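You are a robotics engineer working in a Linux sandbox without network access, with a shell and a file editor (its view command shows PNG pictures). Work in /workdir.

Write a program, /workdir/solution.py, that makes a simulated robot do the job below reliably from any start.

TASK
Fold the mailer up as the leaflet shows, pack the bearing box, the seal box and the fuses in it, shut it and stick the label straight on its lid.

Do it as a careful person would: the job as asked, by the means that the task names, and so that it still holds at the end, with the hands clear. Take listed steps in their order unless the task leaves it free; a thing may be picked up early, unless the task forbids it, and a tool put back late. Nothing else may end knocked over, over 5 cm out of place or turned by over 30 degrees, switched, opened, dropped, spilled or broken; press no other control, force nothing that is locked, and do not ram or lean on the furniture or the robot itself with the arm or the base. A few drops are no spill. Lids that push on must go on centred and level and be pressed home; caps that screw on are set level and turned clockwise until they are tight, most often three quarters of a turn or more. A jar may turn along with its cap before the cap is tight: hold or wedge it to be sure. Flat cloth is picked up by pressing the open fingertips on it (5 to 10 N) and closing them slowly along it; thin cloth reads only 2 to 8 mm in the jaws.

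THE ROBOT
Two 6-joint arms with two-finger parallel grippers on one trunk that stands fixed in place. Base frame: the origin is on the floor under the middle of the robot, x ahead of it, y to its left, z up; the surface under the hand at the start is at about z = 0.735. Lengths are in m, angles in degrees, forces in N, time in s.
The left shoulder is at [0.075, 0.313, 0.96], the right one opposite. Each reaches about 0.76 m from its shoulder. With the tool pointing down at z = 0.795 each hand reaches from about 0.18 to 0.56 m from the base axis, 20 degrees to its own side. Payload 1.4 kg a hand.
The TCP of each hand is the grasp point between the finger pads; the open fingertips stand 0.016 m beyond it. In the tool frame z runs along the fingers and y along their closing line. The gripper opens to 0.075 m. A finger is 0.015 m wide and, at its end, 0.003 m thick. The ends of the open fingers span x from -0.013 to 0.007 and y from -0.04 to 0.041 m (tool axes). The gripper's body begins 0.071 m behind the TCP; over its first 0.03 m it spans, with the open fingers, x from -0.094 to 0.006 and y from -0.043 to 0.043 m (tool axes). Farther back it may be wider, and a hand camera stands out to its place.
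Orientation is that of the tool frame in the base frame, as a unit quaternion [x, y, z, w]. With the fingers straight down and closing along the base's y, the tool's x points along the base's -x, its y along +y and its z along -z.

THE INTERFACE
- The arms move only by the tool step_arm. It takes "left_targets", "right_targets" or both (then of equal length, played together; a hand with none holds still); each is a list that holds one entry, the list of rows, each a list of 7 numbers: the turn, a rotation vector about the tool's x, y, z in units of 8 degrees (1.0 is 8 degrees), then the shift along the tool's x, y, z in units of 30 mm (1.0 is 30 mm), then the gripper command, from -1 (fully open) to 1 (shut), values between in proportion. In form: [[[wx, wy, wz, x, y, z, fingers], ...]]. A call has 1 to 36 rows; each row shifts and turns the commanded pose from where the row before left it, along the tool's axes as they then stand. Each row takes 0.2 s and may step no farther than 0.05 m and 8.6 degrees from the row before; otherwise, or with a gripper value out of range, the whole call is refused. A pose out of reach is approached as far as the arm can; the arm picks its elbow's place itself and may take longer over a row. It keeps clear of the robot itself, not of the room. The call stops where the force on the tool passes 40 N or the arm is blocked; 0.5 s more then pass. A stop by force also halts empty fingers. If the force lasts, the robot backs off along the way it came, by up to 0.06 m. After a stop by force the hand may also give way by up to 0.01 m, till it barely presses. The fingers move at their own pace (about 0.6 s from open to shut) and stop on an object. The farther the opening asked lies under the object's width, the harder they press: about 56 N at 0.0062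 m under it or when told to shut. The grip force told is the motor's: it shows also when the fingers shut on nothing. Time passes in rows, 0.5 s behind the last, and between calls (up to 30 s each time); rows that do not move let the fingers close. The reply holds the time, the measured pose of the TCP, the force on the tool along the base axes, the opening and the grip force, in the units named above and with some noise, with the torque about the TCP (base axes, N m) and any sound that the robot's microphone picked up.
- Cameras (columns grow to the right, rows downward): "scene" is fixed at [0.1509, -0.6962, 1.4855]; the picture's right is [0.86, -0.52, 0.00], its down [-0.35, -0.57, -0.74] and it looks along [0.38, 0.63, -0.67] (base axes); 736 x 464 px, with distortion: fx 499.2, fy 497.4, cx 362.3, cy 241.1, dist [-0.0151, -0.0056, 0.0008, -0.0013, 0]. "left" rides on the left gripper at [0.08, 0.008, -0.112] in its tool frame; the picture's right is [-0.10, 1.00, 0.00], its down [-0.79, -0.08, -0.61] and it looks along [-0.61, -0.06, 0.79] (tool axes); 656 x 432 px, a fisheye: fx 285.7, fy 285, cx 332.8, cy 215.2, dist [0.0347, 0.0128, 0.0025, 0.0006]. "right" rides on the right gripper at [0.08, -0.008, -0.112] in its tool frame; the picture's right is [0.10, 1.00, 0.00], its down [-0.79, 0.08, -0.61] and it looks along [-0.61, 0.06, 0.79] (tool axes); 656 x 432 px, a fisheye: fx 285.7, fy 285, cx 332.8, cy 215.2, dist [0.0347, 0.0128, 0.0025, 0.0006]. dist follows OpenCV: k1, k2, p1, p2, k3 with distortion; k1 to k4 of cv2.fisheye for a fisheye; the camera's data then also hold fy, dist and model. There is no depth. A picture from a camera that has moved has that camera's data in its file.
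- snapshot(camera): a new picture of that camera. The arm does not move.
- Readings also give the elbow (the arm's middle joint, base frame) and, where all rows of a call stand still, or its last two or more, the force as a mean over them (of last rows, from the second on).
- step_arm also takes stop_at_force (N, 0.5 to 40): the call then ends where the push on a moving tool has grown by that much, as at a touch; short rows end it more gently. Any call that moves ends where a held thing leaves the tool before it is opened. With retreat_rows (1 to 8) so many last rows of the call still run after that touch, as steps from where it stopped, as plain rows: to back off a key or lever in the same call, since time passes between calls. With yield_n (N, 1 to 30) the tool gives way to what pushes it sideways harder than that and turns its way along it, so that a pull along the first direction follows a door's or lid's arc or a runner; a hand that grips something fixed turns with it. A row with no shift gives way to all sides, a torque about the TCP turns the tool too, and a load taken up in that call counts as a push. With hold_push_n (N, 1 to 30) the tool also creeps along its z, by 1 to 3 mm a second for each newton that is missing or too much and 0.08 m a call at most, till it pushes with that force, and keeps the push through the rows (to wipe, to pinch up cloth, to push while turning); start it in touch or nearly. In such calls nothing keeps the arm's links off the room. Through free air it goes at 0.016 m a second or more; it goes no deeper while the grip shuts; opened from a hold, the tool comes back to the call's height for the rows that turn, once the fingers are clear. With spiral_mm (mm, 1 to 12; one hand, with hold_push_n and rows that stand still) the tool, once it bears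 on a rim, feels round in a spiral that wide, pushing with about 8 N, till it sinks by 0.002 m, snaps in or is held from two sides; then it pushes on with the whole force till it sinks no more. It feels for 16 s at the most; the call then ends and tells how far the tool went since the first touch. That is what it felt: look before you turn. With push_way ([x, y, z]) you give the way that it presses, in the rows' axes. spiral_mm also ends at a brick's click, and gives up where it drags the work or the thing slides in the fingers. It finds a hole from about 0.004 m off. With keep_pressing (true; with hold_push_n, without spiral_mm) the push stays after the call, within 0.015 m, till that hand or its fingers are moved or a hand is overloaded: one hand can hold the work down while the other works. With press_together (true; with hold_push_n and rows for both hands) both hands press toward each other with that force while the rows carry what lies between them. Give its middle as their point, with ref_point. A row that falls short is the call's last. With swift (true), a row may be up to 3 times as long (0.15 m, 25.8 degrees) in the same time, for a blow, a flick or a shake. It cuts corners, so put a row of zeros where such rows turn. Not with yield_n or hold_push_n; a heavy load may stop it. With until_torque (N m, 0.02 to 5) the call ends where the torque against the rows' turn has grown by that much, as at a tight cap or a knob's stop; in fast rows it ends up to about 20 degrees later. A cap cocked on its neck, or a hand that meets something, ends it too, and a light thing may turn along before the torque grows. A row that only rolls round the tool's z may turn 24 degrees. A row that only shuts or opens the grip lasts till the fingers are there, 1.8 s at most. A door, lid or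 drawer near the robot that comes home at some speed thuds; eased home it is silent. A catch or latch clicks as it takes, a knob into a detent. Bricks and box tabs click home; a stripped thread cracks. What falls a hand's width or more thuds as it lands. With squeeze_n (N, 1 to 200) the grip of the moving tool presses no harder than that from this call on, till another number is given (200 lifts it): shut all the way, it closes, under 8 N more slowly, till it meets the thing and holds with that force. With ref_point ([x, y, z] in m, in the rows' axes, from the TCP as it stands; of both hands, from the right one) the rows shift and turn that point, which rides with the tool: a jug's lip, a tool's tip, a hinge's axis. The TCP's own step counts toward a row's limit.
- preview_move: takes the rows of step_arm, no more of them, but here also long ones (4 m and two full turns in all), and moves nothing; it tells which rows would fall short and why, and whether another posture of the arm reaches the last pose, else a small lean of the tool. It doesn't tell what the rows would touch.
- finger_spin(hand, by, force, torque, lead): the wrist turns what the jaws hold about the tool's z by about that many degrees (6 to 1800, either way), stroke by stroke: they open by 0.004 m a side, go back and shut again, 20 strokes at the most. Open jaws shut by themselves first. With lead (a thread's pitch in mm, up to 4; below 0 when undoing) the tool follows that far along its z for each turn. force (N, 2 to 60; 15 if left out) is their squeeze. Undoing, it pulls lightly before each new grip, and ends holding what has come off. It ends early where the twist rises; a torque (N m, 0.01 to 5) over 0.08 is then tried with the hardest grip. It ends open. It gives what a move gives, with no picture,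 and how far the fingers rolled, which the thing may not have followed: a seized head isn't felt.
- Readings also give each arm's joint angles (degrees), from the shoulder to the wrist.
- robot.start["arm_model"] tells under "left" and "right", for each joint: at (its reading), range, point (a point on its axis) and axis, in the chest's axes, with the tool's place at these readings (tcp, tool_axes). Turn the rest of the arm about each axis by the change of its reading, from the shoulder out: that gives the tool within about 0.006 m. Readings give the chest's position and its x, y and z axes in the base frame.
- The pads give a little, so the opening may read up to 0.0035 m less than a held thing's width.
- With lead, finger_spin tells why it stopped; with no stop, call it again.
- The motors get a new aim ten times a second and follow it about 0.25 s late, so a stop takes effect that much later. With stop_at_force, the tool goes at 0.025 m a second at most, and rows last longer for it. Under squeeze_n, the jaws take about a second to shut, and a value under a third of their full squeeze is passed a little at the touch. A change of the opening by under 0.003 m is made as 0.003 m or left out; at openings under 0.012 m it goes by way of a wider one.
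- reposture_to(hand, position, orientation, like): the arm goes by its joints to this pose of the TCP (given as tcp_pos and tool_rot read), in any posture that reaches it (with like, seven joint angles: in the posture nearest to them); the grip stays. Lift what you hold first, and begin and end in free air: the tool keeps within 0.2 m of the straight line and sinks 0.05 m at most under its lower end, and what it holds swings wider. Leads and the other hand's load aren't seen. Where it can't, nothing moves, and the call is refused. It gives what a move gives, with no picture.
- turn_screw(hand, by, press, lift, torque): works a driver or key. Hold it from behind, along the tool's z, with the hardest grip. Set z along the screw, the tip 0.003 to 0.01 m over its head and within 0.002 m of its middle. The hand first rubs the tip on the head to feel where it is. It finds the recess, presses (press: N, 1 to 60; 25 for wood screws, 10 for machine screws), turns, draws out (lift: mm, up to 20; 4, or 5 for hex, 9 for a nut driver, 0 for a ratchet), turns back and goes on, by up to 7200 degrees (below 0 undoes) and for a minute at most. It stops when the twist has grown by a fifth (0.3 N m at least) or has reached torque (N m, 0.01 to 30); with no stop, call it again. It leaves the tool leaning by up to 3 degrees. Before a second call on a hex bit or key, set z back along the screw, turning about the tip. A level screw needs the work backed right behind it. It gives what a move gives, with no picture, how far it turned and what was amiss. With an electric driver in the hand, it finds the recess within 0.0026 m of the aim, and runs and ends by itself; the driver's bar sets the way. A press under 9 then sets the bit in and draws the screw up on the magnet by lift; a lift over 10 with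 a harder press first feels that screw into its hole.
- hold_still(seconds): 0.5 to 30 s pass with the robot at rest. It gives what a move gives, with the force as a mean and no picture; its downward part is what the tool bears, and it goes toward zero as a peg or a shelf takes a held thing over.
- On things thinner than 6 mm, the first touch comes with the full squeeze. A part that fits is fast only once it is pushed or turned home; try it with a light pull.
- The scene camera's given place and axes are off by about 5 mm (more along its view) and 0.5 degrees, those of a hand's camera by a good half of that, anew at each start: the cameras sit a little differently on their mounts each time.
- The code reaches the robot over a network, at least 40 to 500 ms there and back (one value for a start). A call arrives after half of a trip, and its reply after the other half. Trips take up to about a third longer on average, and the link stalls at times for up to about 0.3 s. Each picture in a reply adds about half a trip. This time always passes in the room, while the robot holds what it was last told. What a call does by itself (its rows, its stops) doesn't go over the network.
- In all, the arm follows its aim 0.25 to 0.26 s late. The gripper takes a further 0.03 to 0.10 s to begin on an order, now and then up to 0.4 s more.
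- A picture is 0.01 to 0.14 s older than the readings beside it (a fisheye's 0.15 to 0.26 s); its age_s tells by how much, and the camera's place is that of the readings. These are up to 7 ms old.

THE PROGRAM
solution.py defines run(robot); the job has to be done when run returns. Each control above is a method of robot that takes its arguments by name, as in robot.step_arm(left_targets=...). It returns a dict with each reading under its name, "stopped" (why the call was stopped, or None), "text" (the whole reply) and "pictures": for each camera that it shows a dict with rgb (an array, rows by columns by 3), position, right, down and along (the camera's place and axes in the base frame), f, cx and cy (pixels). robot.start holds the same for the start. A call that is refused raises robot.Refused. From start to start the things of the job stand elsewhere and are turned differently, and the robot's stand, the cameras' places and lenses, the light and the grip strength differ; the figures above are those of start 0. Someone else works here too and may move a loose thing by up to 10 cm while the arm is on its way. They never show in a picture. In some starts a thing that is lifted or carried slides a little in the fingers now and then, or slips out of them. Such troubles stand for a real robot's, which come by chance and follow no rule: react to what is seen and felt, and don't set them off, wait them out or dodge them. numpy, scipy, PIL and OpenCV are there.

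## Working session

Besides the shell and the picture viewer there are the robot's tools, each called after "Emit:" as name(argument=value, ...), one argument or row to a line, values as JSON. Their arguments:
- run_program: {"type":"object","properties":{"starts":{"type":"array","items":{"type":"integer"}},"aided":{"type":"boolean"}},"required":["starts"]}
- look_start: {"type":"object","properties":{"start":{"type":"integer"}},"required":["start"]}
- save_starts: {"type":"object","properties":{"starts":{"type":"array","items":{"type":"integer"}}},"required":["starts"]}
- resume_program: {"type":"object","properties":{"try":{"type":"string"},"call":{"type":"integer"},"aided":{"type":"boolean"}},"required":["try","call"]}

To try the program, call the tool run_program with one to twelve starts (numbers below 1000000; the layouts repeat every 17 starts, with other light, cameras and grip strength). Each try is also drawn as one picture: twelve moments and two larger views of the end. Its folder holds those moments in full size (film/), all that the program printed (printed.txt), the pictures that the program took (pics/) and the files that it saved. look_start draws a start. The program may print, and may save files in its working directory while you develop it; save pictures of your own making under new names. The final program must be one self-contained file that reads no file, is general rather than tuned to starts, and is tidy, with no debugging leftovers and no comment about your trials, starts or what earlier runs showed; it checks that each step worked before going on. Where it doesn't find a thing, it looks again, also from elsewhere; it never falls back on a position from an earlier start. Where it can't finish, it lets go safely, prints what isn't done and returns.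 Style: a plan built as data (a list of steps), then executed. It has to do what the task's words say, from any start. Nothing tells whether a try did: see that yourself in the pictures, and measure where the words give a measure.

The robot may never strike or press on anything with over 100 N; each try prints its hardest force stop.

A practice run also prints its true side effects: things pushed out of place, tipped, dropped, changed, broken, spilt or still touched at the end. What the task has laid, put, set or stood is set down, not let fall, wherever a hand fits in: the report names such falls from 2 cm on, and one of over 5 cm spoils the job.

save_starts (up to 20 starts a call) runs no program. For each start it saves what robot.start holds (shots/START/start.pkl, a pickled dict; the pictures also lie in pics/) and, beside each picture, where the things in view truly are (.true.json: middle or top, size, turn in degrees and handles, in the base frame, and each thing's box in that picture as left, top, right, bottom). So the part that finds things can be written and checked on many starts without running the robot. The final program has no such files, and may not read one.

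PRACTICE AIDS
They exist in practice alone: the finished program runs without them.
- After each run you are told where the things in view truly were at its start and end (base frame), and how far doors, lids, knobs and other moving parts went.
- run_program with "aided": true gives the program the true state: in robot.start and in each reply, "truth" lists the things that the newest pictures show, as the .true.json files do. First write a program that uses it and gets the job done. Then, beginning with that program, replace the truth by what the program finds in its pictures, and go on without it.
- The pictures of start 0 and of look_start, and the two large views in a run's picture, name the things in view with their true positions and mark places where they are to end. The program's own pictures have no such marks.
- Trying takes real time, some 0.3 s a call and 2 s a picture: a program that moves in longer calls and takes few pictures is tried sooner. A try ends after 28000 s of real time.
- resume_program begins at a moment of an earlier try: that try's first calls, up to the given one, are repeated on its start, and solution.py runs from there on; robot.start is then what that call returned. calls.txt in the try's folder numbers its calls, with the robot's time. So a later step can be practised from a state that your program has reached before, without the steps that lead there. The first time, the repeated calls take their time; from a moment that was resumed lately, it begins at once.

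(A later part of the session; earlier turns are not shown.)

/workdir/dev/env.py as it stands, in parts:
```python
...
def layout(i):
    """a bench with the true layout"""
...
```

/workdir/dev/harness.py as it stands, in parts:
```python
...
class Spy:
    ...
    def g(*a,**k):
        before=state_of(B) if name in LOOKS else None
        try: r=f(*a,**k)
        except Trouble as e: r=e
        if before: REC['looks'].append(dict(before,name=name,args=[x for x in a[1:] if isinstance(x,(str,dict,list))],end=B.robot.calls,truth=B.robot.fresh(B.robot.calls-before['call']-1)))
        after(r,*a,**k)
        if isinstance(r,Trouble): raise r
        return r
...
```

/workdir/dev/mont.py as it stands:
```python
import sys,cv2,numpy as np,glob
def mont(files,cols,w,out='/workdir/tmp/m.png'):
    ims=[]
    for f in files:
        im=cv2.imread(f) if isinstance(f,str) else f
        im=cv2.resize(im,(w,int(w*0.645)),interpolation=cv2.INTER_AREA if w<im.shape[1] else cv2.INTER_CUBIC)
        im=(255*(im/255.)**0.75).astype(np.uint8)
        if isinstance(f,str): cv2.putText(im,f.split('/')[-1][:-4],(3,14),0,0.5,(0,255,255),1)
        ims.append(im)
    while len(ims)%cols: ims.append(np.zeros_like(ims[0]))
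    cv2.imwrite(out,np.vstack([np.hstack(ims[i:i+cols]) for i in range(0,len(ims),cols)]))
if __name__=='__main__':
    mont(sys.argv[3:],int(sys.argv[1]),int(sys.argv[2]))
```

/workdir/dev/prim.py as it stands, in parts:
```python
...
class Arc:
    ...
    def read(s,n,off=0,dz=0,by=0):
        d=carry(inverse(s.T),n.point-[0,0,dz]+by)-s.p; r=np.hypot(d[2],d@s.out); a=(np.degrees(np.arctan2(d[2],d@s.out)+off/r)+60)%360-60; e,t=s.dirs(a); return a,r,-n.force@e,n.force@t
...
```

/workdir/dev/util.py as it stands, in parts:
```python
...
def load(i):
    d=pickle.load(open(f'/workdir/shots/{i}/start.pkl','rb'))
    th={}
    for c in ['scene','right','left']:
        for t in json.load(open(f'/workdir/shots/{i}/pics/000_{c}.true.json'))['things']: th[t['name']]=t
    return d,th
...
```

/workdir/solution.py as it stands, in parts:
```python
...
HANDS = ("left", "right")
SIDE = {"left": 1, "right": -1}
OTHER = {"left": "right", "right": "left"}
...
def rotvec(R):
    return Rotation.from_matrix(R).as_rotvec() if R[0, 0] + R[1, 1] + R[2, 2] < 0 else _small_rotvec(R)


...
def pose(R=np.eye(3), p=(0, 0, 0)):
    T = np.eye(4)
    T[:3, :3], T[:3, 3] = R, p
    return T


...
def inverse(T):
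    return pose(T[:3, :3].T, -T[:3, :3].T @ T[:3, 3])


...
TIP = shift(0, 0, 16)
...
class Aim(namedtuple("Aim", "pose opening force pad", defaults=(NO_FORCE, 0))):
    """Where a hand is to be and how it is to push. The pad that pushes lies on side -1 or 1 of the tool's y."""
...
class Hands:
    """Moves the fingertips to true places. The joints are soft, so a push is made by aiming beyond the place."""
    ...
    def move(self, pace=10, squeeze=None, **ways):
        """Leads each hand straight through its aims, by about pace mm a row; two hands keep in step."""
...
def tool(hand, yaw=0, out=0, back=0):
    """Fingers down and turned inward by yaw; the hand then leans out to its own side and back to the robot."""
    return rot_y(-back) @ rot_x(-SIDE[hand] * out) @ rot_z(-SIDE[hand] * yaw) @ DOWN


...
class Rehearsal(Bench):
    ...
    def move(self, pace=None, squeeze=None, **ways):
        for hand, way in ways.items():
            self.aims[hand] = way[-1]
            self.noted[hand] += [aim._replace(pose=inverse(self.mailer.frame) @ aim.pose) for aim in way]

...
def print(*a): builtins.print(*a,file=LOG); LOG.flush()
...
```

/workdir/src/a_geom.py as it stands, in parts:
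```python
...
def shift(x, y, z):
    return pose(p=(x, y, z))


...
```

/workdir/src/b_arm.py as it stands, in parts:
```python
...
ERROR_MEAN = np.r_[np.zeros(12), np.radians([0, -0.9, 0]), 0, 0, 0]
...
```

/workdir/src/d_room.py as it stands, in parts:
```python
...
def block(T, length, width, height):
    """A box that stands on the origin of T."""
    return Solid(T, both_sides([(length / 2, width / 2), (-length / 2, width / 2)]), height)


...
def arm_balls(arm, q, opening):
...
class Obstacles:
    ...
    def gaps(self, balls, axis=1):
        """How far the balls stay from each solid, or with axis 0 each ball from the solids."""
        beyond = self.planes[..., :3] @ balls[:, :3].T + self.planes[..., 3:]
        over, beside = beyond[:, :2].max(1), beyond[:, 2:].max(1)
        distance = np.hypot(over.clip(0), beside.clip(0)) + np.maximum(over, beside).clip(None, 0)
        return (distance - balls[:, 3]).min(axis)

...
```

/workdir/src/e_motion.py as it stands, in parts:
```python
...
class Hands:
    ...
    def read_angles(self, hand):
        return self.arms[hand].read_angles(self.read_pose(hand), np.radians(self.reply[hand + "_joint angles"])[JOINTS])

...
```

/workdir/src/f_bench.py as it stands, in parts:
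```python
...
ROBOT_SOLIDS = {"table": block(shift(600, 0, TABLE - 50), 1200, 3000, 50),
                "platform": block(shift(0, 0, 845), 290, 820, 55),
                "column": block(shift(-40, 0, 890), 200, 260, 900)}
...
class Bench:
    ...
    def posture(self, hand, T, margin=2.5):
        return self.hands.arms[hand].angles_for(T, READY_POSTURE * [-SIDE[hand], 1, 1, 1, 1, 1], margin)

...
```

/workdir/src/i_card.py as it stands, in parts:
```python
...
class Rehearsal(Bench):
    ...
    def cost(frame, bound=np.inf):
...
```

```bash
cd /workdir && cat > dev/e30.py <<'E'

import pickle
def run(robot):
    H=Hands(robot); rng=np.random.default_rng(1); out=[]
    def row(A,B):
        s=TIP@inverse(A)@B@inverse(TIP); return np.r_[np.degrees(rotvec(s[:3,:3]))/8,s[:3,3]/30,1].tolist()
    for h in HANDS:
        o=OTHER[h]; H.move(30,**{o:[Aim(pose(tool(o,out=10),[300,SIDE[o]*560,980]),0)],h:[Aim(pose(tool(h),[380,SIDE[h]*200,950]),0)]})
        for k in range(110):
            lean=rng.uniform([-60,-10,0],[110,55,55]); y=SIDE[h]*rng.uniform(-120,350); z=rng.uniform(690,840); R=tool(h,*lean)
            P=[H.command[h]]+[pose(R,[x,y,z]) for x in np.arange(470,190,-8)]
            try: r=robot.preview_move(**{h+'_targets':[[row(a,b) for a,b in zip(P,P[1:])]]})['text']
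            except robot.Refused as e: r='REF '+str(e)
            out.append((h,lean,P,r))
    pickle.dump(out,open('prev.pkl','wb')); print(out[0][3][:600])
E
cat src/*.py dev/e30.py > solution.py
```

```text
(no output)
```

Emit:
run_program(
  starts=[0,5],
  aided=true,
)

```text
start 0: the program crashed; ended at 0 s after 0 calls; force stops 0; side effects: none; picture: runs/059_start0/film.png
truly, at the start (base frame, m): mailer middle [0.364, -0.08, 0.736], turned -92.0 degrees; bearing box middle [0.63, 0.273, 0.753], turned 65.0 degrees; mailer inside top [0.368, -0.08, 0.738], turned -92.0 degrees; seal box middle [0.562, 0.324, 0.758], turned 54.0 degrees; fuses middle [0.493, 0.375, 0.755], turned 64.0 degrees; label middle [0.409, -0.417, 0.81], turned -79.0 degrees; mailer front wall middle [0.279, -0.077, 0.736], turned to 0.0 degrees (shut 90.0, open 0.0); mailer right front ear middle [0.276, -0.192, 0.736], turned to -0.0 degrees (shut 90.0, open 0.0); mailer right outer wall middle [0.36, -0.202, 0.736], turned to -0.0 degrees (shut 90.0, open 0.0); mailer right wall top middle [0.358, -0.235, 0.736], turned to 0.0 degrees (shut 90.0, open 0.0); mailer back wall middle [0.449, -0.083, 0.736], turned to -0.0 degrees (shut 90.0, open 0.0); mailer right inner wall middle [0.357, -0.267, 0.736], turned to 0.0 degrees (shut 90.0, open 0.0); mailer right back ear middle [0.444, -0.198, 0.736], turned to 0.0 degrees (shut 90.0, open 0.0); mailer left front ear middle [0.283, 0.038, 0.736], turned to -0.0 degrees (shut 90.0, open 0.0); mailer left outer wall middle [0.368, 0.042, 0.736], turned to -0.0 degrees (shut 90.0, open 0.0); mailer left wall top middle [0.369, 0.075, 0.736], turned to 0.0 degrees (shut 90.0, open 0.0)
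truly, at the end (base frame, m): mailer middle [0.364, -0.08, 0.736], turned -92.0 degrees; bearing box middle [0.63, 0.273, 0.753], turned 65.0 degrees; mailer inside top [0.368, -0.08, 0.738], turned -92.0 degrees; seal box middle [0.562, 0.324, 0.758], turned 54.0 degrees; fuses middle [0.493, 0.375, 0.755], turned 64.0 degrees; label middle [0.409, -0.417, 0.81], turned -79.0 degrees; mailer front wall middle [0.279, -0.077, 0.736], turned to 0.0 degrees (shut 90.0, open 0.0); mailer right front ear middle [0.276, -0.192, 0.736], turned to -0.0 degrees (shut 90.0, open 0.0); mailer right outer wall middle [0.36, -0.202, 0.736], turned to -0.0 degrees (shut 90.0, open 0.0); mailer right wall top middle [0.358, -0.235, 0.736], turned to 0.0 degrees (shut 90.0, open 0.0); mailer back wall middle [0.449, -0.083, 0.736], turned to -0.0 degrees (shut 90.0, open 0.0); mailer right inner wall middle [0.357, -0.267, 0.736], turned to 0.0 degrees (shut 90.0, open 0.0); mailer right back ear middle [0.444, -0.198, 0.736], turned to 0.0 degrees (shut 90.0, open 0.0); mailer left front ear middle [0.283, 0.038, 0.736], turned to -0.0 degrees (shut 90.0, open 0.0); mailer left outer wall middle [0.368, 0.042, 0.736], turned to -0.0 degrees (shut 90.0, open 0.0); mailer left wall top middle [0.369, 0.075, 0.736], turned to 0.0 degrees (shut 90.0, open 0.0)
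truly, parts that move: mailer front wall turns from 90 (shut) to 0 (open) degrees: 0 at the start, 0 to 0 on the way, 0 at the end; mailer right front ear turns from 90 (shut) to 0 (open) degrees: -0 at the start, -0 to -0 on the way, -0 at the end; mailer right outer wall turns from 90 (shut) to 0 (open) degrees: -0 at the start, -0 to -0 on the way, -0 at the end; mailer right wall top turns from 90 (shut) to 0 (open) degrees: 0 at the start, 0 to 0 on the way, 0 at the end; mailer back wall turns from 90 (shut) to 0 (open) degrees: -0 at the start, -0 to -0 on the way, -0 at the end; mailer right inner wall turns from 90 (shut) to 0 (open) degrees: 0 at the start, 0 to 0 on the way, 0 at the end; mailer right back ear turns from 90 (shut) to 0 (open) degrees: 0 at the start, 0 to 0 on the way, 0 at the end; mailer left front ear turns from 90 (shut) to 0 (open) degrees: -0 at the start, -0 to -0 on the way, -0 at the end
Traceback (most recent call last):
  File "solution.py", line 1963, in run
    o=OTHER[h]; H.move(30,**{o:[Aim(pose(tool(o,out=10),[300,SIDE[o]*560,980]),0)],h:[Aim(pose(tool(h),[380,SIDE[h]*200,950]),0)]})
                ~~~~~~^^^^^^^^^^^^^^^^^^^^^^^^^^^^^^^^^^^^^^^^^^^^^^^^^^^^^^^^^^^^^^^^^^^^^^^^^^^^^^^^^^^^^^^^^^^^^^^^^^^^^^^^^^^^^
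  File "solution.py", line 588, in move
    raise Trouble(f"the {hand} hand cannot reach its aim")
<run_path>.Trouble: the right hand cannot reach its aim

start 5: the program crashed; ended at 0 s after 0 calls; force stops 0; side effects: none; picture: runs/059_start5/film.png
truly, at the start (base frame, m): mailer middle [0.444, -0.109, 0.736], turned -116.0 degrees; bearing box middle [0.471, 0.217, 0.753], turned -2.0 degrees; mailer inside top [0.448, -0.111, 0.738], turned -116.0 degrees; seal box middle [0.491, 0.3, 0.758], turned -13.0 degrees; fuses middle [0.512, 0.383, 0.755], turned -3.0 degrees; label middle [0.482, -0.345, 0.81], turned -122.0 degrees; mailer right inner wall middle [0.362, -0.277, 0.736], turned to 0.0 degrees (shut 90.0, open 0.0); mailer right wall top middle [0.376, -0.248, 0.736], turned to 0.0 degrees (shut 90.0, open 0.0); label feeder middle [0.518, -0.368, 0.772], turned -122.0 degrees; mailer right outer wall middle [0.39, -0.219, 0.736], turned to -0.0 degrees (shut 90.0, open 0.0); spares board middle [0.491, 0.3, 0.739], turned -6.0 degrees; mailer right front ear middle [0.318, -0.175, 0.736], turned to -0.0 degrees (shut 90.0, open 0.0); mailer right back ear middle [0.469, -0.249, 0.736], turned to 0.0 degrees (shut 90.0, open 0.0); mailer right lid wing middle [0.552, -0.276, 0.736], turned to 0.0 degrees (shut 90.0, open 0.0)
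truly, at the end (base frame, m): mailer middle [0.444, -0.109, 0.736], turned -116.0 degrees; bearing box middle [0.471, 0.217, 0.753], turned -2.0 degrees; mailer inside top [0.448, -0.111, 0.738], turned -116.0 degrees; seal box middle [0.491, 0.3, 0.758], turned -13.0 degrees; fuses middle [0.512, 0.383, 0.755], turned -3.0 degrees; label middle [0.482, -0.345, 0.81], turned -122.0 degrees; mailer right inner wall middle [0.362, -0.277, 0.736], turned to 0.0 degrees (shut 90.0, open 0.0); mailer right wall top middle [0.376, -0.248, 0.736], turned to 0.0 degrees (shut 90.0, open 0.0); label feeder middle [0.518, -0.368, 0.772], turned -122.0 degrees; mailer right outer wall middle [0.39, -0.219, 0.736], turned to -0.0 degrees (shut 90.0, open 0.0); spares board middle [0.491, 0.3, 0.739], turned -6.0 degrees; mailer right front ear middle [0.318, -0.175, 0.736], turned to -0.0 degrees (shut 90.0, open 0.0); mailer right back ear middle [0.469, -0.249, 0.736], turned to 0.0 degrees (shut 90.0, open 0.0); mailer right lid wing middle [0.552, -0.276, 0.736], turned to 0.0 degrees (shut 90.0, open 0.0)
truly, parts that move: mailer right inner wall turns from 90 (shut) to 0 (open) degrees: 0 at the start, 0 to 0 on the way, 0 at the end; mailer right wall top turns from 90 (shut) to 0 (open) degrees: 0 at the start, 0 to 0 on the way, 0 at the end; mailer right outer wall turns from 90 (shut) to 0 (open) degrees: -0 at the start, -0 to -0 on the way, -0 at the end; mailer right front ear turns from 90 (shut) to 0 (open) degrees: -0 at the start, -0 to -0 on the way, -0 at the end; mailer right back ear turns from 90 (shut) to 0 (open) degrees: 0 at the start, 0 to 0 on the way, 0 at the end; mailer right lid wing turns from 90 (shut) to 0 (open) degrees: 0 at the start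, 0 to 0 on the way, 0 at the end
Traceback (most recent call last):
  File "solution.py", line 1963, in run
    o=OTHER[h]; H.move(30,**{o:[Aim(pose(tool(o,out=10),[300,SIDE[o]*560,980]),0)],h:[Aim(pose(tool(h),[380,SIDE[h]*200,950]),0)]})
                ~~~~~~^^^^^^^^^^^^^^^^^^^^^^^^^^^^^^^^^^^^^^^^^^^^^^^^^^^^^^^^^^^^^^^^^^^^^^^^^^^^^^^^^^^^^^^^^^^^^^^^^^^^^^^^^^^^^
  File "solution.py", line 588, in move
    raise Trouble(f"the {hand} hand cannot reach its aim")
<run_path>.Trouble: the right hand cannot reach its aim
```

```bash
cd /workdir && sed -i 's/tool(o,out=10),\[300,SIDE\[o\]\*560,980\]/tool(o,back=5),[300,SIDE[o]*520,930]/; s/tool(h),\[380,SIDE\[h\]\*200,950\]/tool(h,back=15),[380,SIDE[h]*200,920]/' dev/e30.py && cat src/*.py dev/e30.py > solution.py
```

```text
(no output)
```

Emit:
run_program(
  starts=[0],
  aided=true,
)

```text
start 0: the program ran to its end; ended at 51 s after 222 calls; force stops 0; side effects: none; picture: runs/060_start0/film.png
truly, at the start (base frame, m): mailer middle [0.364, -0.08, 0.736], turned -92.0 degrees; bearing box middle [0.63, 0.273, 0.753], turned 65.0 degrees; mailer inside top [0.368, -0.08, 0.738], turned -92.0 degrees; seal box middle [0.562, 0.324, 0.758], turned 54.0 degrees; fuses middle [0.493, 0.375, 0.755], turned 64.0 degrees; label middle [0.409, -0.417, 0.81], turned -79.0 degrees; mailer front wall middle [0.279, -0.077, 0.736], turned to 0.0 degrees (shut 90.0, open 0.0); mailer right front ear middle [0.276, -0.192, 0.736], turned to -0.0 degrees (shut 90.0, open 0.0); mailer right outer wall middle [0.36, -0.202, 0.736], turned to -0.0 degrees (shut 90.0, open 0.0); mailer right wall top middle [0.358, -0.235, 0.736], turned to 0.0 degrees (shut 90.0, open 0.0); mailer back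 wall middle [0.449, -0.083, 0.736], turned to -0.0 degrees (shut 90.0, open 0.0); mailer right inner wall middle [0.357, -0.267, 0.736], turned to 0.0 degrees (shut 90.0, open 0.0); mailer right back ear middle [0.444, -0.198, 0.736], turned to 0.0 degrees (shut 90.0, open 0.0); mailer left front ear middle [0.283, 0.038, 0.736], turned to -0.0 degrees (shut 90.0, open 0.0); mailer left outer wall middle [0.368, 0.042, 0.736], turned to -0.0 degrees (shut 90.0, open 0.0); mailer left wall top middle [0.369, 0.075, 0.736], turned to 0.0 degrees (shut 90.0, open 0.0)
truly, at the end (base frame, m): mailer middle [0.364, -0.08, 0.736], turned -92.0 degrees; bearing box middle [0.63, 0.273, 0.753], turned 65.0 degrees; mailer inside top [0.368, -0.08, 0.738], turned -92.0 degrees; seal box middle [0.562, 0.324, 0.758], turned 54.0 degrees; fuses middle [0.493, 0.375, 0.755], turned 64.0 degrees; label middle [0.409, -0.417, 0.81], turned -79.0 degrees; mailer right outer wall middle [0.36, -0.202, 0.736], turned to -0.0 degrees (shut 90.0, open 0.0); mailer right wall top middle [0.358, -0.235, 0.736], turned to 0.0 degrees (shut 90.0, open 0.0); mailer right back ear middle [0.444, -0.198, 0.736], turned to 0.0 degrees (shut 90.0, open 0.0); mailer right inner wall middle [0.357, -0.267, 0.736], turned to 0.0 degrees (shut 90.0, open 0.0); mailer right front ear middle [0.276, -0.192, 0.736], turned to -0.0 degrees (shut 90.0, open 0.0); mailer back wall middle [0.449, -0.083, 0.736], turned to -0.0 degrees (shut 90.0, open 0.0); mailer front wall middle [0.279, -0.077, 0.736], turned to 0.0 degrees (shut 90.0, open 0.0); mailer right lid wing middle [0.531, -0.189, 0.736], turned to 0.0 degrees (shut 90.0, open 0.0); mailer lid middle [0.533, -0.086, 0.736], turned to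 -0.0 degrees (shut 90.0, open 0.0); label feeder middle [0.451, -0.409, 0.772], turned -79.0 degrees
truly, parts that move: mailer front wall turns from 90 (shut) to 0 (open) degrees: 0 at the start, 0 to 0 on the way, 0 at the end; mailer right front ear turns from 90 (shut) to 0 (open) degrees: -0 at the start, -0 to -0 on the way, -0 at the end; mailer right outer wall turns from 90 (shut) to 0 (open) degrees: -0 at the start, -0 to -0 on the way, -0 at the end; mailer right wall top turns from 90 (shut) to 0 (open) degrees: 0 at the start, 0 to 0 on the way, 0 at the end; mailer back wall turns from 90 (shut) to 0 (open) degrees: -0 at the start, -0 to -0 on the way, -0 at the end; mailer right inner wall turns from 90 (shut) to 0 (open) degrees: 0 at the start, 0 to 0 on the way, 0 at the end; mailer right back ear turns from 90 (shut) to 0 (open) degrees: 0 at the start, 0 to 0 on the way, 0 at the end; mailer left front ear turns from 90 (shut) to 0 (open) degrees: -0 at the start, -0 to -0 on the way, -0 at the end
every row is in reach
```

```bash
cd /workdir && cat > tmp/b1.py <<'E'
exec(open('/workdir/dev/env.py').read())
D=pickle.load(open('runs/060_start0/prev.pkl','rb'))
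print([r[:420] for *_,r in D if 'body' in r][0]); print(sum('body' in r for *_,r in D), sum('REF' in r for *_,r in D), sum('every' in r for *_,r in D))
E
python tmp/b1.py
```

```text
left hand would fall short: row 31, 32, 33, 34, 35 (row 31: the arm would meet the robot's body; short by 0.005 m and 0.0 degrees; no clear posture reaches the last pose from here; it does with the tool turned by [-4.0, 9.0, -11.0] degrees about the base axes)
177 0 17
```

```bash
cd /workdir && cat > tmp/b1.py <<'E'
exec(open('/workdir/dev/env.py').read())
D=pickle.load(open('runs/060_start0/prev.pkl','rb')); b=layout(0); S=pickle.load(open('runs/057_start0/rec.pkl','rb'))['states'][10]
print([S['errors'][h][12:]*[57,57,57,1,1,1] for h in HANDS],[np.degrees(S['errors'][h][:6]) for h in HANDS])
O=Obstacles({k:ROBOT_SOLIDS[k] for k in ('platform','column')}); out=[]
for h,lean,P,r in D:
    m=re.search(r"\(row (\d+): the arm would meet the robot's body; short by ([\d.]+)",r)
    if not m or int(m[1])<2: continue
    T=shift(1000*float(m[2]),0,0)@P[int(m[1])]; a=b.hands.arms[h]; q=a.read_angles(T,b.posture(h,T)[0]); res=[]
    for e in (0*ERROR_MEAN,S['errors'][h]):
        a.errors=e; B=arm_balls(a,q,0); g=O.gaps(B,0); res+=[g.min(),g.argmin()-len(B)]
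    out.append((h,q,lean,T,res,B[g.argmin()]))
pickle.dump(out,open('tmp/body.pkl','wb'))
from collections import defaultdict
G=defaultdict(list)
for h,q,lean,T,res,B in out: G[h,res[1]].append([res[0],res[2],*lean,*B[:3]])
for k,v in sorted(G.items()): v=np.array(v); print(k,len(v),np.percentile(v[:,0],[0,50,100]),np.percentile(v[:,1],[0,50,100]),v[:,2:].mean(0).round())
E
python tmp/b1.py
```

```text
[array([ 0.27, -0.76,  0.01, 13.75,  1.99, -0.59]), array([-0.29, -0.79, -0.01, -9.27, -5.28,  1.38])] [array([-0.32,  0.25,  0.03,  2.57, -0.89,  0.8 ]), array([-0.5 ,  0.07, -0.09, -2.55, -1.74,  2.45])]
('left', np.int64(-41)) 1 [10.63 10.63 10.63] [22.26 22.26 22.26] [ 94.  49.   5. 178.  73. 873.]
('left', np.int64(-25)) 1 [-9.35 -9.35 -9.35] [-8.13 -8.13 -8.13] [ 68.   8.  27. 148. 335. 900.]
('left', np.int64(-21)) 1 [-12.36 -12.36 -12.36] [-4.1 -4.1 -4.1] [ 82.  -7.  46. 155. 209. 925.]
('left', np.int64(-20)) 1 [23.89 23.89 23.89] [30.67 30.67 30.67] [  1.  51.  45. 191. 469. 828.]
('left', np.int64(-14)) 55 [-48.41  14.74  43.42] [-48.87  23.64  45.86] [  3.  20.  26. 173. 207. 872.]
('left', np.int64(-11)) 2 [-6.76 -1.46  3.84] [6.46 7.11 7.76] [ 103.    7.   38.  115.  177. 1029.]
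('left', np.int64(-10)) 5 [ 0.55 23.34 31.71] [12.92 34.3  43.28] [  32.   24.   25.  143.  160. 1039.]
('left', np.int64(-4)) 14 [-22.36   0.31  42.15] [-16.39  12.64  45.02] [ 28.  31.  38. 174. 192. 939.]
('left', np.int64(-1)) 12 [-14.92  11.14  30.05] [-6.19 23.34 33.42] [ 55.  28.  28. 193. 239. 892.]
('right', np.int64(-38)) 4 [-23.94   8.84  18.15] [-25.62   6.01  15.62] [  99.   28.   23.  161. -158.  889.]
('right', np.int64(-19)) 1 [-0.04 -0.04 -0.04] [0.96 0.96 0.96] [ 47.  43.  51. 170. -32. 920.]
('right', np.int64(-15)) 1 [-8.3 -8.3 -8.3] [-8.3 -8.3 -8.3] [ -52.   43.   13.  123. -304.  914.]
('right', np.int64(-14)) 42 [-44.39  15.86  47.43] [-35.88  11.74  46.23] [  -8.   28.   25.  166. -207.  854.]
('right', np.int64(-11)) 1 [27.34 27.34 27.34] [17.05 17.05 17.05] [  48.   13.   12.  125. -172. 1108.]
('right', np.int64(-10)) 7 [-9.82  9.17 39.7 ] [-20.31   7.92  28.73] [  58.   19.   22.  121. -160. 1102.]
('right', np.int64(-9)) 1 [-33.71 -33.71 -33.71] [-33.75 -33.75 -33.75] [ 68.  13.  42.  99.  -5. 888.]
('right', np.int64(-4)) 17 [-21.25   2.05  37.75] [-26.15  -4.32  32.73] [  21.   25.   43.  171. -175.  914.]
('right', np.int64(-1)) 11 [-14.12   7.23  26.65] [-16.41   2.53  21.62] [  42.   20.   32.  179. -176.  898.]
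```

```bash
cd /workdir && ls runs/060_start0/film | head -20 | tr '\n' ' '; python - <<'E'
import cv2
im=cv2.imread('runs/058_start0/film.png'); print(im.shape); h=im.shape[0]
cv2.imwrite('tmp/m.png',im[int(h*0.58):])
E
```

```text
00_0s.png 01_5s.png 02_10s.png 03_15s.png 04_20s.png 05_25s.png 06_25s.png 07_31s.png 08_36s.png 09_41s.png 10_46s.png 11_51s.png (1000, 1280, 3)
```

View /workdir/tmp/m.png

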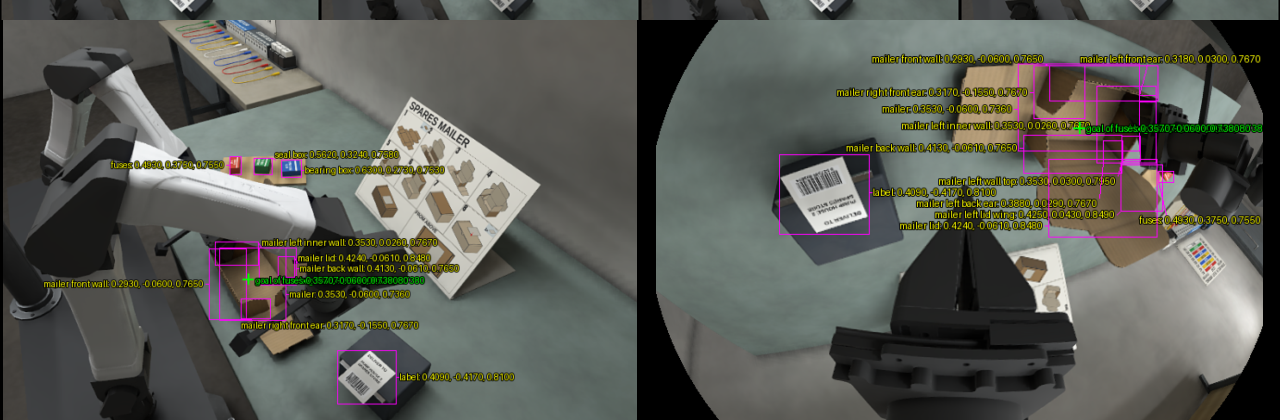

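```bash
cd /workdir && cat > tmp/b2.py <<'E'
exec(open('/workdir/dev/env.py').read())
D=pickle.load(open('runs/060_start0/prev.pkl','rb')); b=layout(0); S=pickle.load(open('runs/057_start0/rec.pkl','rb'))['states'][10]
im=np.full((700,1100,3),255,np.uint8); out=[]; from collections import Counter
print(Counter(re.sub(r'[-\d.]+','',r.split('(')[1].split(';')[0]) for *_,r in D if '(' in r))
for h,lean,P,r in D:
    m=re.search(r"\(row (\d+): the arm would meet the robot's body; short by ([\d.]+)",r)
    if not m or int(m[1])<2: continue
    T=shift(1000*float(m[2]),0,0)@P[int(m[1])]; a=b.hands.arms[h]; q=a.read_angles(T,b.posture(h,T)[0]); a.errors=S['errors'][h]*np.r_[[1]*6,[0]*12]
    B=arm_balls(a,q,0); out.append((h,q,T,float(m[2])))
    for k,c,o in ((-14,(0,0,255),0),(-1,(255,0,0),350),(-4,(0,150,0),700)):
        cv2.circle(im,(int(o+B[k,0]),int(1300-B[k,2])),3,c,-1 if h=='left' else 1)
for o in (0,350,700): cv2.rectangle(im,(o,400),(o+145,455),(0,0,0))
print(np.percentile([o[3] for o in out],[0,50,90,100]))
pickle.dump(out,open('tmp/body.pkl','wb')); cv2.imwrite('tmp/m.png',im[180:620])
E
python tmp/b2.py
```

```text
Counter({"row : the arm would meet the robot's body": 177, 'row : joint  at its end ': 19, "row : the arm can't take that pose from this posture": 4, 'row : joint ,  at its end ': 3})
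[0.   0.01 0.01 0.01]
```

View /workdir/tmp/m.png

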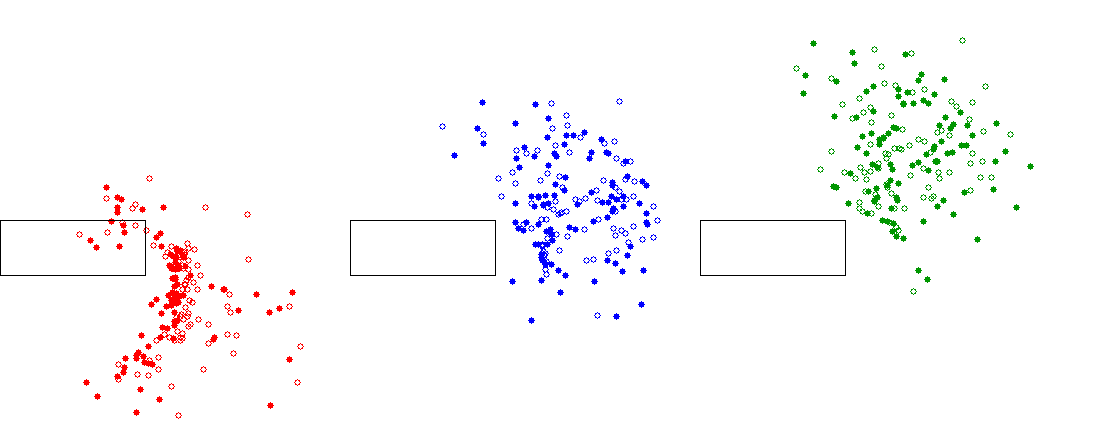

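```bash
cd /workdir && cat > tmp/b3.py <<'E'
exec(open('/workdir/dev/env.py').read())
out=pickle.load(open('tmp/body.pkl','rb')); b=layout(0); S=pickle.load(open('runs/057_start0/rec.pkl','rb'))['states'][10]
for share in (0,1):
 for wr in (0,1):
  Bs=[]
  for h,q,T,_ in out:
    a=b.hands.arms[h]; a.errors=S['errors'][h]*np.r_[[wr]*6,[share]*12]; Bs.append(arm_balls(a,q,0))
  Bs=np.array(Bs)
  def f(p,full=0):
    x,z0,z1,cx,cy,rc,rw,rk,rf,mx,mz=p; B=Bs.copy(); B[:,-14,3]=rc; B[:,-1,3]=rw; B[:,-3:-1,3]=rk; B[:,-4,3]=rf
    O=Obstacles({'p':block(shift(0,0,z0),2*x,820,z1-z0),'c':block(shift(0,0,z1),2*cx,2*cy,900),**{s:block(shift(75,313*s,z1),2*mx,2*mx,mz-z1) for s in (1,-1)}})
    g=O.gaps(B.reshape(-1,4),0).reshape(len(B),-1)
    return (g.min(1),g.argmin(1)-g.shape[1],B[np.arange(len(B)),g.argmin(1)]) if full else np.r_[g.min(1),(p-p0)/8]
  p0=np.array([150,790,865,30,60,25,40,40,40,45,960.]); r=least_squares(f,p0,loss='soft_l1',f_scale=3,diff_step=1e-3); g,k,P=f(r.x,1); print(share,wr,r.cost.round(),r.x.round(),np.percentile(g,[0,5,25,75,95,100]))
  if share==0 and wr==1:
    for i in np.argsort(-abs(g))[:10]: print('  ',out[i][0],g[i].round(),k[i],P[i].round())
E
python tmp/b3.py
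```

```text
0 0 488.0 [162. 794. 856.  30.  60.  18.  32.  40.  49.   3. 978.] [-9.36 -4.22 -1.75  1.45  4.12  9.98]
0 1 912.0 [159. 794. 857.  30.  60.  15.  36.  40.  50.  10. 977.] [-13.5   -6.75  -2.39   2.05   7.3   15.27]
   right 15.0 -12 [  90. -253. 1016.   48.]
   left 15.0 -12 [ 103.  247. 1005.   48.]
   left -14.0 -14 [161. 377. 807.  15.]
   right 13.0 -14 [188.  92. 850.  15.]
   right 13.0 -12 [  97. -255. 1014.   48.]
   left -12.0 -14 [162. 378. 792.  15.]
   right 11.0 -14 [184.  89. 868.  15.]
   right 9.0 -12 [  77. -272. 1025.   48.]
   left -9.0 -12 [110. 357. 996.  48.]
   left -9.0 -12 [  37.  318. 1004.   48.]
1 0 947.0 [154. 806. 858.  29.  60.  14.  30.  40.  40.  29. 975.] [-24.34  -9.49  -1.95   2.29   4.3   11.08]
1 1 985.0 [156. 794. 860.  30.  60.  10.  32.  40.  48.  28. 975.] [-24.5   -9.68  -2.3    2.25   4.18  11.52]
```

```bash
cd /workdir && grep -n "ROBOT_SOLIDS\|arm_balls\|\.led\b\|leeway" src/*.py | cut -c1-170; cat dev/maps.py | cut -c1-220
```

```text
src/b_arm.py:68:    def leeway(self, q):
src/d_room.py:35:def arm_balls(arm, q, opening):
src/d_room.py:80:        balls = arm_balls(arm, q, opening)
src/e_motion.py:45:        self.command, self.angles, self.led, self.aims = {}, {}, {}, {}
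src/e_motion.py:90:            self.led[hand] = (q + JOINT_LAG * self.heading[hand] + share * torque / JOINT_STIFFNESS
src/e_motion.py:92:            command = arm.chain(self.led[hand])[0]
src/f_bench.py:6:ROBOT_SOLIDS = {"table": block(shift(600, 0, TABLE - 50), 1200, 3000, 50),
src/f_bench.py:34:        solids = {**ROBOT_SOLIDS, **self.unseen}
src/f_bench.py:43:        return arm_balls(self.hands.arms[hand], self.hands.angles[hand], self.hands.aims[hand].opening)
src/f_bench.py:49:        """How freely a hand takes up an aim: the least of its gaps in mm and of the leeway of its joints in degrees."""
src/f_bench.py:51:        gaps = obstacles.gaps(arm_balls(arm, q, aim.opening)) + 7 * np.isin(obstacles.names, ["table", "board", "base"])
src/f_bench.py:52:        return min(gaps.min(), arm.leeway(q) - 2) - miss
src/h_sight.py:26:    balls = [arm_balls(hands.arms[hand], hands.link_angles(hand), hands.opening(hand)) for hand in HANDS]
src/h_sight.py:54:            balls = arm_balls(arm, q, 0)
src/i_card.py:160:        brink, leeway = carry(frame, on_the_table)[:, 0].min() - bench.table_edge, np.inf
src/i_card.py:163:            lack = (18 - np.array([*gaps, brink, 1.8 * leeway])).clip(0)
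src/i_card.py:171:            gaps, leeway = np.minimum(gaps, obstacles.gaps(arm_balls(arm, q, aim.opening))), min(leeway, arm.leeway(q) - miss)
src/j_pack.py:103:    obstacles, frame = Obstacles(ROBOT_SOLIDS), bench.pieces["label"].frame
__name__='x'; exec(open('/workdir/dev/dry.py').read()); __name__='__main__'
PSI=float(([a[4:] for a in sys.argv if a.startswith('psi=')]+[0])[0])
b,_,_=rig(0); inspect(b); F=[]
for s in PLAN:
    F.append(b.mailer.folds); s.action(b); inspect(b); s.is_done(b)
XS=range(310,486,15); YS=range(100,-241,-30)
def cell(a):
    k,x,y=a; b,worst,_=R; b.pieces={}; b.mailer=Mailer(pose(rot_z(PSI),[x,y,TABLE]),F[k]); H=b.hands
    def go(h,aim):
        q,miss=b.posture(h,aim.pose)
        if miss>8: raise Trouble('r')
        H.angles[h]=q; H.play({h:[(q,aim)]})
    b.go=go
    try: inspect(b); worst.clear(); PLAN[k].action(b)
    except Trouble as e: return 'LR'['right' in str(e)] if len(str(e))>1 else 'g'
    for n,g in worst.items():
        if g<0 and ('body' in n or 'platform' in n or 'column' in n): return 'b'
        if g<0 and n in('arms','cmd'): return 'a'
    for n,g in worst.items():
        if ':J' in n and g<2.7: return n[-1]
    return '.'
cell.__module__='__main__'; R=rig(4)
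from multiprocessing import get_context
K=[int(a) for a in sys.argv[1:] if a.isdigit()]
with get_context('fork').Pool(2) as p: M=np.array(p.map(cell,[(k,x,y) for x in XS for k in K for y in YS])).reshape(len(XS),len(K),-1)
print('y 100..-230 by 30;',*['%-12s'%k for k in K])
for x,r in list(zip(XS,M))[::-1]: print(x,' '*14,*[''.join(c) for c in r])
```

```bash
cd /workdir && cat src/g_camera.py
```

```text
# ---------------------------------------------------------------- pictures

def given_camera(data):
    R = Rotation.from_matrix(np.array([data["right"], data["down"], data["along"]]).T).as_matrix()
    return pose(R, 1000 * np.array(data["position"]))


class Picture:
    """A picture whose colours are told against the green of the table. What the balls hide is left out."""

    def __init__(self, data, camera, balls):
        self.camera, self.fisheye, self.lens = camera, data["model"] == "fisheye", np.array(data["dist"])
        self.focal, self.middle = np.array([data["f"], data["fy"]]), np.array([data["cx"], data["cy"]])
        self.colours = colours = cv2.GaussianBlur(data["rgb"].astype(np.float32), (0, 0), 0.8)
        red, green, blue = np.log(colours + 12).transpose(2, 0, 1)
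        shades = np.array([np.log(colours.mean(2) + 12), 0.6 * (red - green) - 0.8 * (blue - green),
                           -0.8 * (red - green) - 0.6 * (blue - green)])
        light, warmth, green = shades
        table = (light > 4.1) & (np.abs(warmth - 0.02) < 0.15) & (np.abs(green - 0.13) < 0.075)
        usual = np.median(shades[:, table], axis=1) if table.any() else np.float32([5, 0, 0.09])
        self.light, self.warmth, self.green = shades - usual[:, None, None]
        hidden = cv2.dilate(np.uint8(colours.max(2) < 9), np.ones((7, 7)))
        for x, y, z, radius in np.column_stack([carry(inverse(camera), balls[:, :3]), balls[:, 3]]):
            if z > radius:
                frame = axes([x, y, z], [1, 0, 0])
                rim = [x, y, z] + (radius + 2) * np.column_stack([cosd(RIM), sind(RIM)]) @ frame[:, :2].T
                cv2.fillPoly(hidden, [self.project(rim, np.eye(4)).clip(-4000, 4000).astype(np.int32)], 1)
        self.clear = np.float32(1 - hidden)

    def project(self, points, camera=None):
        x, y, z = np.moveaxis(carry(inverse(self.camera if camera is None else camera), points), -1, 0)
        k = self.lens
        if self.fisheye:
            r = np.hypot(x, y) + 1e-9
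            angle = np.arctan2(r, z)
            scale = angle * np.polyval([*k[3::-1], 1], angle ** 2) / r
            x, y = x * scale, y * scale
        else:
            x, y = (x / z.clip(1)).clip(-1.3, 1.3), (y / z.clip(1)).clip(-1.3, 1.3)
            r2 = x * x + y * y
            scale = np.polyval([k[4], k[1], k[0], 1], r2) + 2 * k[2] * y + 2 * k[3] * x
            x, y = x * scale + k[3] * r2, y * scale + k[2] * r2
        return np.stack([x, y], -1) * self.focal + self.middle

    def sample(self, image, points):
        return read_pixels(image, self.project(points))


RIM = np.arange(0, 360, 30)


def read_pixels(image, pixels):
    grid = np.float32(pixels).reshape(-1, pixels.shape[-2], 2)
    return cv2.remap(image, grid, None, cv2.INTER_LINEAR).reshape(pixels.shape[:-1])


def level_grid(frame, reach, cell, height=0):
    steps = np.arange(-reach, reach + 1) * cell
    return carry(frame, np.stack(np.meshgrid(steps, steps, height, indexing="ij"), -1)[:, :, 0])


def patches(picture, core):
    """The largest patches round a core of pixels, out to where their colour is half gone, with any print filled in."""
    def mean_colour(mask):
        total = cv2.blur(np.dstack([picture.colours, np.ones_like(mask)]) * mask[..., None], (13, 13))
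        return total[..., :3] / (total[..., 3:] + 1e-6)

    near = cv2.dilate(np.float32(core), np.ones((7, 7)))
    inside, outside = mean_colour(np.float32(core)), mean_colour(1 - near)
    mask = core | (near * ((picture.colours - (inside + outside) / 2) * (inside - outside)).sum(2) > 0)
    mask = cv2.morphologyEx(np.uint8(mask), cv2.MORPH_CLOSE, np.ones((9, 9)))
    paint = np.zeros(mask.shape, np.float32)
    for rim in sorted(cv2.findContours(mask, cv2.RETR_EXTERNAL, cv2.CHAIN_APPROX_SIMPLE)[0], key=cv2.contourArea)[-8:]:
        cv2.fillPoly(paint, [cv2.convexHull(rim)], 1)
    return cv2.GaussianBlur(paint, (0, 0), 0.8)


def brown(picture):
    return picture.warmth / 0.3 - 2 * (np.abs(picture.green + 0.04) - 0.15).clip(0)


def white(picture):
    paint = np.minimum(-picture.green / 0.07, 2 * np.exp(picture.light) - 1).clip(0, 1)
    return cv2.morphologyEx(np.minimum(paint, 1.2 - brown(picture)), cv2.MORPH_CLOSE, np.ones((5, 5)))


def slate(picture):
    return np.minimum(2 - 2 * np.exp(picture.light), 0.5 - picture.warmth / 0.1).clip(0, 1)


Kind = namedtuple("Kind", "size paint")
KINDS = {"bearing box": Kind((55, 55, 19), lambda picture: patches(picture, picture.warmth < -0.28)),
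         "seal box": Kind((44, 44, 28), lambda picture: patches(picture, picture.green > 0.28)),
         "fuses": Kind((62, 30, 22), lambda picture: patches(picture, picture.green < -0.33)),
         "board": Kind((150, 260, 9), brown),
         "feeder": Kind((112, 112, 75), slate),
         "label": Kind((80, 60, 0.2), white),
         "leaflet": Kind((3, 425, 310), white)}
ITEMS = ("bearing box", "seal box", "fuses")


@dataclass(eq=False)
class Piece(Thing):
    """A thing in the shape of a box that stands on its frame."""
    name: str
    size: tuple = None
    bloom = 0.6

    def __post_init__(self):
        self.size = self.size or KINDS[self.name].size

    def solids(self):
        return {self.name: block(self.frame, *self.size)}

    def paint(self, picture):
        return KINDS[self.name].paint(picture)


class Leaflet(Piece):
    """It leans away from the robot, and only its foot stands out against the table."""

    def solids(self):
        return {self.name: block(self.frame @ pose(rot_y(25)), *self.size)}

    def is_straight(self, points):
        return points[:, 2] < 70


# ---------------------------------------------------------------- fitting shapes to pictures

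Edges = namedtuple("Edges", "points normals owners outline")
EDGE_STEP = 6.0
CAMERA_DOUBT = np.r_[np.radians([0.2] * 3), [1.0] * 3]
LOOSE_CAMERA = np.r_[np.radians([5] * 3), [25.0] * 3]


class Fit(namedtuple("Fit", "thing count expected cameras certainty")):
    """A thing as found, with the count of points of its outline that showed and of those that should have."""

    @property
    def share(self):
        return self.count / max(self.expected, 1)


@lru_cache
def prism_edges(corners, height):
    """Points on the edges of a prism, each with the normals of the two faces that meet there."""
    corners = np.column_stack([corners, np.zeros(len(corners))])
    ends, up = np.roll(corners, -1, 0), np.array([0, 0, 1.0])
    sides, rows = unit(np.cross(ends - corners, up)), []
    for a, b, side, before in zip(corners, ends, sides, np.roll(sides, 1, 0)):
        for begin, end, face in ((a, b, -up), (a + height * up, b + height * up, up), (a, a + height * up, before)):
            count = int(np.linalg.norm(end - begin) / EDGE_STEP + 0.3)
            rows += [(begin + (end - begin) * (i + 0.5) / count, side, face) for i in range(count)]
    return np.array(rows).transpose(1, 0, 2)


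def visible_edges(thing, eye, only=None, others=None):
    """The edges that show from the eye: the outline of the thing, and those between its differently lit parts."""
    solids, rows = thing.solids(), []
    for owner, (name, (T, corners, height)) in enumerate(solids.items()):
        if only is None or name in only:
            points, one, two = prism_edges(tuple(corners), height)
            rays = points - carry(inverse(T), eye)
            a, b = (rays * one).sum(1, keepdims=True), (rays * two).sum(1, keepdims=True)
            shown = (a * b < 0)[:, 0] & thing.is_straight(points)
            normals = unit(np.abs(b) * one + np.abs(a) * two) @ T[:3, :3].T
            rows.append(np.column_stack([carry(T, points), normals, np.full(len(points), owner)])[shown])
    rows = np.vstack(rows)
    points, normals, owners = np.maximum(rows[:, :3], [-np.inf, -np.inf, TABLE + CARD / 2]), rows[:, 3:6], np.int_(rows[:, 6])
    solids = {**solids, **(others or {})}
    behind, depth = Obstacles(solids).hits(eye, unit(points + 2.6 * normals - eye))
    faces = np.array([solid.pose[:3, 2] for solid in solids.values()])
    outline = np.isinf(depth) | (behind >= len(solids) - len(others or {}))
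    shown = (depth > np.linalg.norm(points - eye, axis=1) - 4) & (outline | (np.abs(faces @ faces.T)[owners, behind] < 0.85))
    return Edges(points[shown], normals[shown], owners[shown], outline[shown])


def edge_offsets(picture, paint, camera, edges, reach):
    """How far outward of each edge the picture shows it (nan if not at all), pixels to a mm, and whether it is in view."""
    pixels = picture.project(edges.points, camera)
    outward = picture.project(edges.points + edges.normals, camera) - pixels
    scale = np.linalg.norm(outward, axis=1) + 1e-9
    radius = np.clip(reach * scale, 2.5, 45)[:, None]
    steps = np.arange(-int(radius.max()) - 5, int(radius.max()) + 5.1, 0.5)
    lines = pixels[:, None] + steps[:, None] * (outward / scale[:, None])[:, None]
    along = (outward / scale[:, None])[:, None, ::-1] * [1, -1]
    colour, light = (sum(read_pixels(image, lines + k * along) for k in (-1.5, 0, 1.5)) / 3 for image in (paint, picture.light))
    clear = read_pixels(picture.clear, lines) > 0.99
    profile = np.where(edges.outline[:, None], colour, 3 * light)
    slope, drop = -gaussian_filter1d(profile, 1.5, axis=1, order=1), profile[:, :-16] - profile[:, 16:]
    inner = (np.abs(slope[:, 8:-8]) > 0.045) & (colour[:, :-16] > 0.5) & (colour[:, 16:] > 0.5)
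    slope = np.where(edges.outline[:, None], slope, np.abs(slope))
    before, here, after = slope[:, 7:-9], slope[:, 8:-8], slope[:, 9:-7]
    likely = (np.where(edges.outline[:, None], (drop > 0.45) & (colour[:, :-16] > 0.55), inner) & (here > before) & (here >= after)
              & clear[:, :-16] & clear[:, 16:] & (np.abs(steps[8:-8]) <= radius))
    best = np.arange(len(pixels)), np.argmax(likely * here * (1 - 0.4 * np.abs(steps[8:-8]) / radius), axis=1)
    bend = np.where(likely[best], (before - 2 * here + after)[best], np.nan)
    middle = len(steps) // 2
    return ((steps[8:-8][best[1]] + 0.25 * (before - after)[best] / bend) / scale, scale,
            clear[:, middle - 10:middle + 11].all(1))


def fit_thing(pictures, guess, reach=20, camera_doubt=CAMERA_DOUBT, others=None):
    """Moves a thing, its loose parts and a little the cameras, till its edges lie on those in the pictures."""
    paints = [guess.paint(picture) for picture in pictures]
    doubts = np.concatenate([guess.doubts] + [np.append(camera_doubt, guess.bloom)] * len(pictures))
    own, change = len(guess.doubts), np.zeros(len(doubts))

    def state():
        return guess.changed(change[:own]), [p.camera @ nudge(by[:6]) for p, by in zip(pictures, change[own:].reshape(-1, 7))]

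    for reach in [*np.geomspace(reach, 2.5, 3 + int(reach / 7)), 2.5]:
        (thing, cameras), rows = state(), []
        for i, (picture, paint, camera) in enumerate(zip(pictures, paints, cameras)):
            edges = visible_edges(thing, camera[:3, 3], others=others)
            if len(edges.points):
                offsets, scale, in_view = edge_offsets(picture, paint, camera, edges, reach)
                normals, J = edges.normals @ camera[:3, :3], np.zeros((len(offsets), len(doubts)))
                J[:, :own] = thing.edge_motion(edges)
                J[:, own + 7 * i:own + 7 * i + 7] = np.column_stack(
                    [cross(normals, carry(inverse(camera), edges.points)), -normals, edges.outline / scale])
                noise = np.hypot(0.5 / scale, np.where(edges.outline, 0.4, 1.5))
                rows.append(np.column_stack([offsets, noise, edges.outline & in_view, J]))
        rows = np.vstack([np.zeros((0, 3 + len(doubts))), *rows])
        expected, rows = rows[:, 2].sum(), rows[np.isfinite(rows[:, 0])]
        (offsets, noise, counted), J, step = rows[:, :3].T, rows[:, 3:], np.zeros(len(doubts))
        for width in reach * np.array([1, 0.5, 0.25, 0.25]):
            weights = 1 / (noise ** 2 + (width / 3) ** 2) / (1 + ((offsets - J @ step) / np.maximum(width, 1.5 * noise)) ** 2) ** 2
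            certainty = J.T @ (J * weights[:, None])
            step = np.linalg.solve(certainty + np.diag(doubts ** -2), J.T @ (weights * offsets) - change / doubts ** 2)
        change += step
    count = (counted * (np.abs(offsets - J @ step) < 3 * noise)).sum()
    thing, cameras = state()
    return Fit(thing, count, expected, cameras, certainty)


def search_thing(pictures, guess, reach, turn, margin=8):
    """The guess, shifted and turned on the table to where its outline suits the pictures best."""
    cell, views = margin / 2, []
    for picture in pictures:
        edges = visible_edges(guess, picture.camera[:3, 3])
        points = [carry(inverse(guess.frame), edges.points + side * edges.normals)[edges.outline] for side in (-margin, margin)]
        views.append((picture, np.vstack(points), np.repeat([1, -1], edges.outline.sum())))
    radius = int(max(np.hypot(*points[:, :2].T).max() for _, points, _ in views) / cell) + 1
    turns, reach = np.linspace(-turn, turn, 1 + 2 * int(np.ceil(turn * radius / 150))), int(reach / cell)
    scores = np.zeros((len(turns), 2 * reach + 1, 2 * reach + 1))
    for picture, points, signs in views:
        paint = (guess.paint(picture).clip(0, 1) - 0.5) * picture.clear
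        eye = carry(inverse(guess.frame), picture.camera[:3, 3])
        levels = 30 * np.round(points[:, 2] / 30)
        points = points + (points - eye) * np.clip((levels - points[:, 2]) / (points[:, 2] - eye[2]), -0.15, 0.15)[:, None]
        for level in np.unique(levels):
            layer = picture.sample(paint, level_grid(guess.frame, reach + radius, cell, level))
            for score, angle in zip(scores, turns):
                cells = np.round(points[levels == level] @ rot_z(angle).T / cell).clip(-radius, radius).astype(int) + radius
                pattern = np.zeros((2 * radius + 1, 2 * radius + 1), np.float32)
                np.add.at(pattern, (cells[:, 0], cells[:, 1]), signs[levels == level])
                score += cv2.matchTemplate(layer, pattern, cv2.TM_CCORR)
    k, i, j = np.unravel_index(scores.argmax(), scores.shape)
    return guess.placed(guess.frame @ pose(rot_z(turns[k]), [(i - reach) * cell, (j - reach) * cell, 0]))
```

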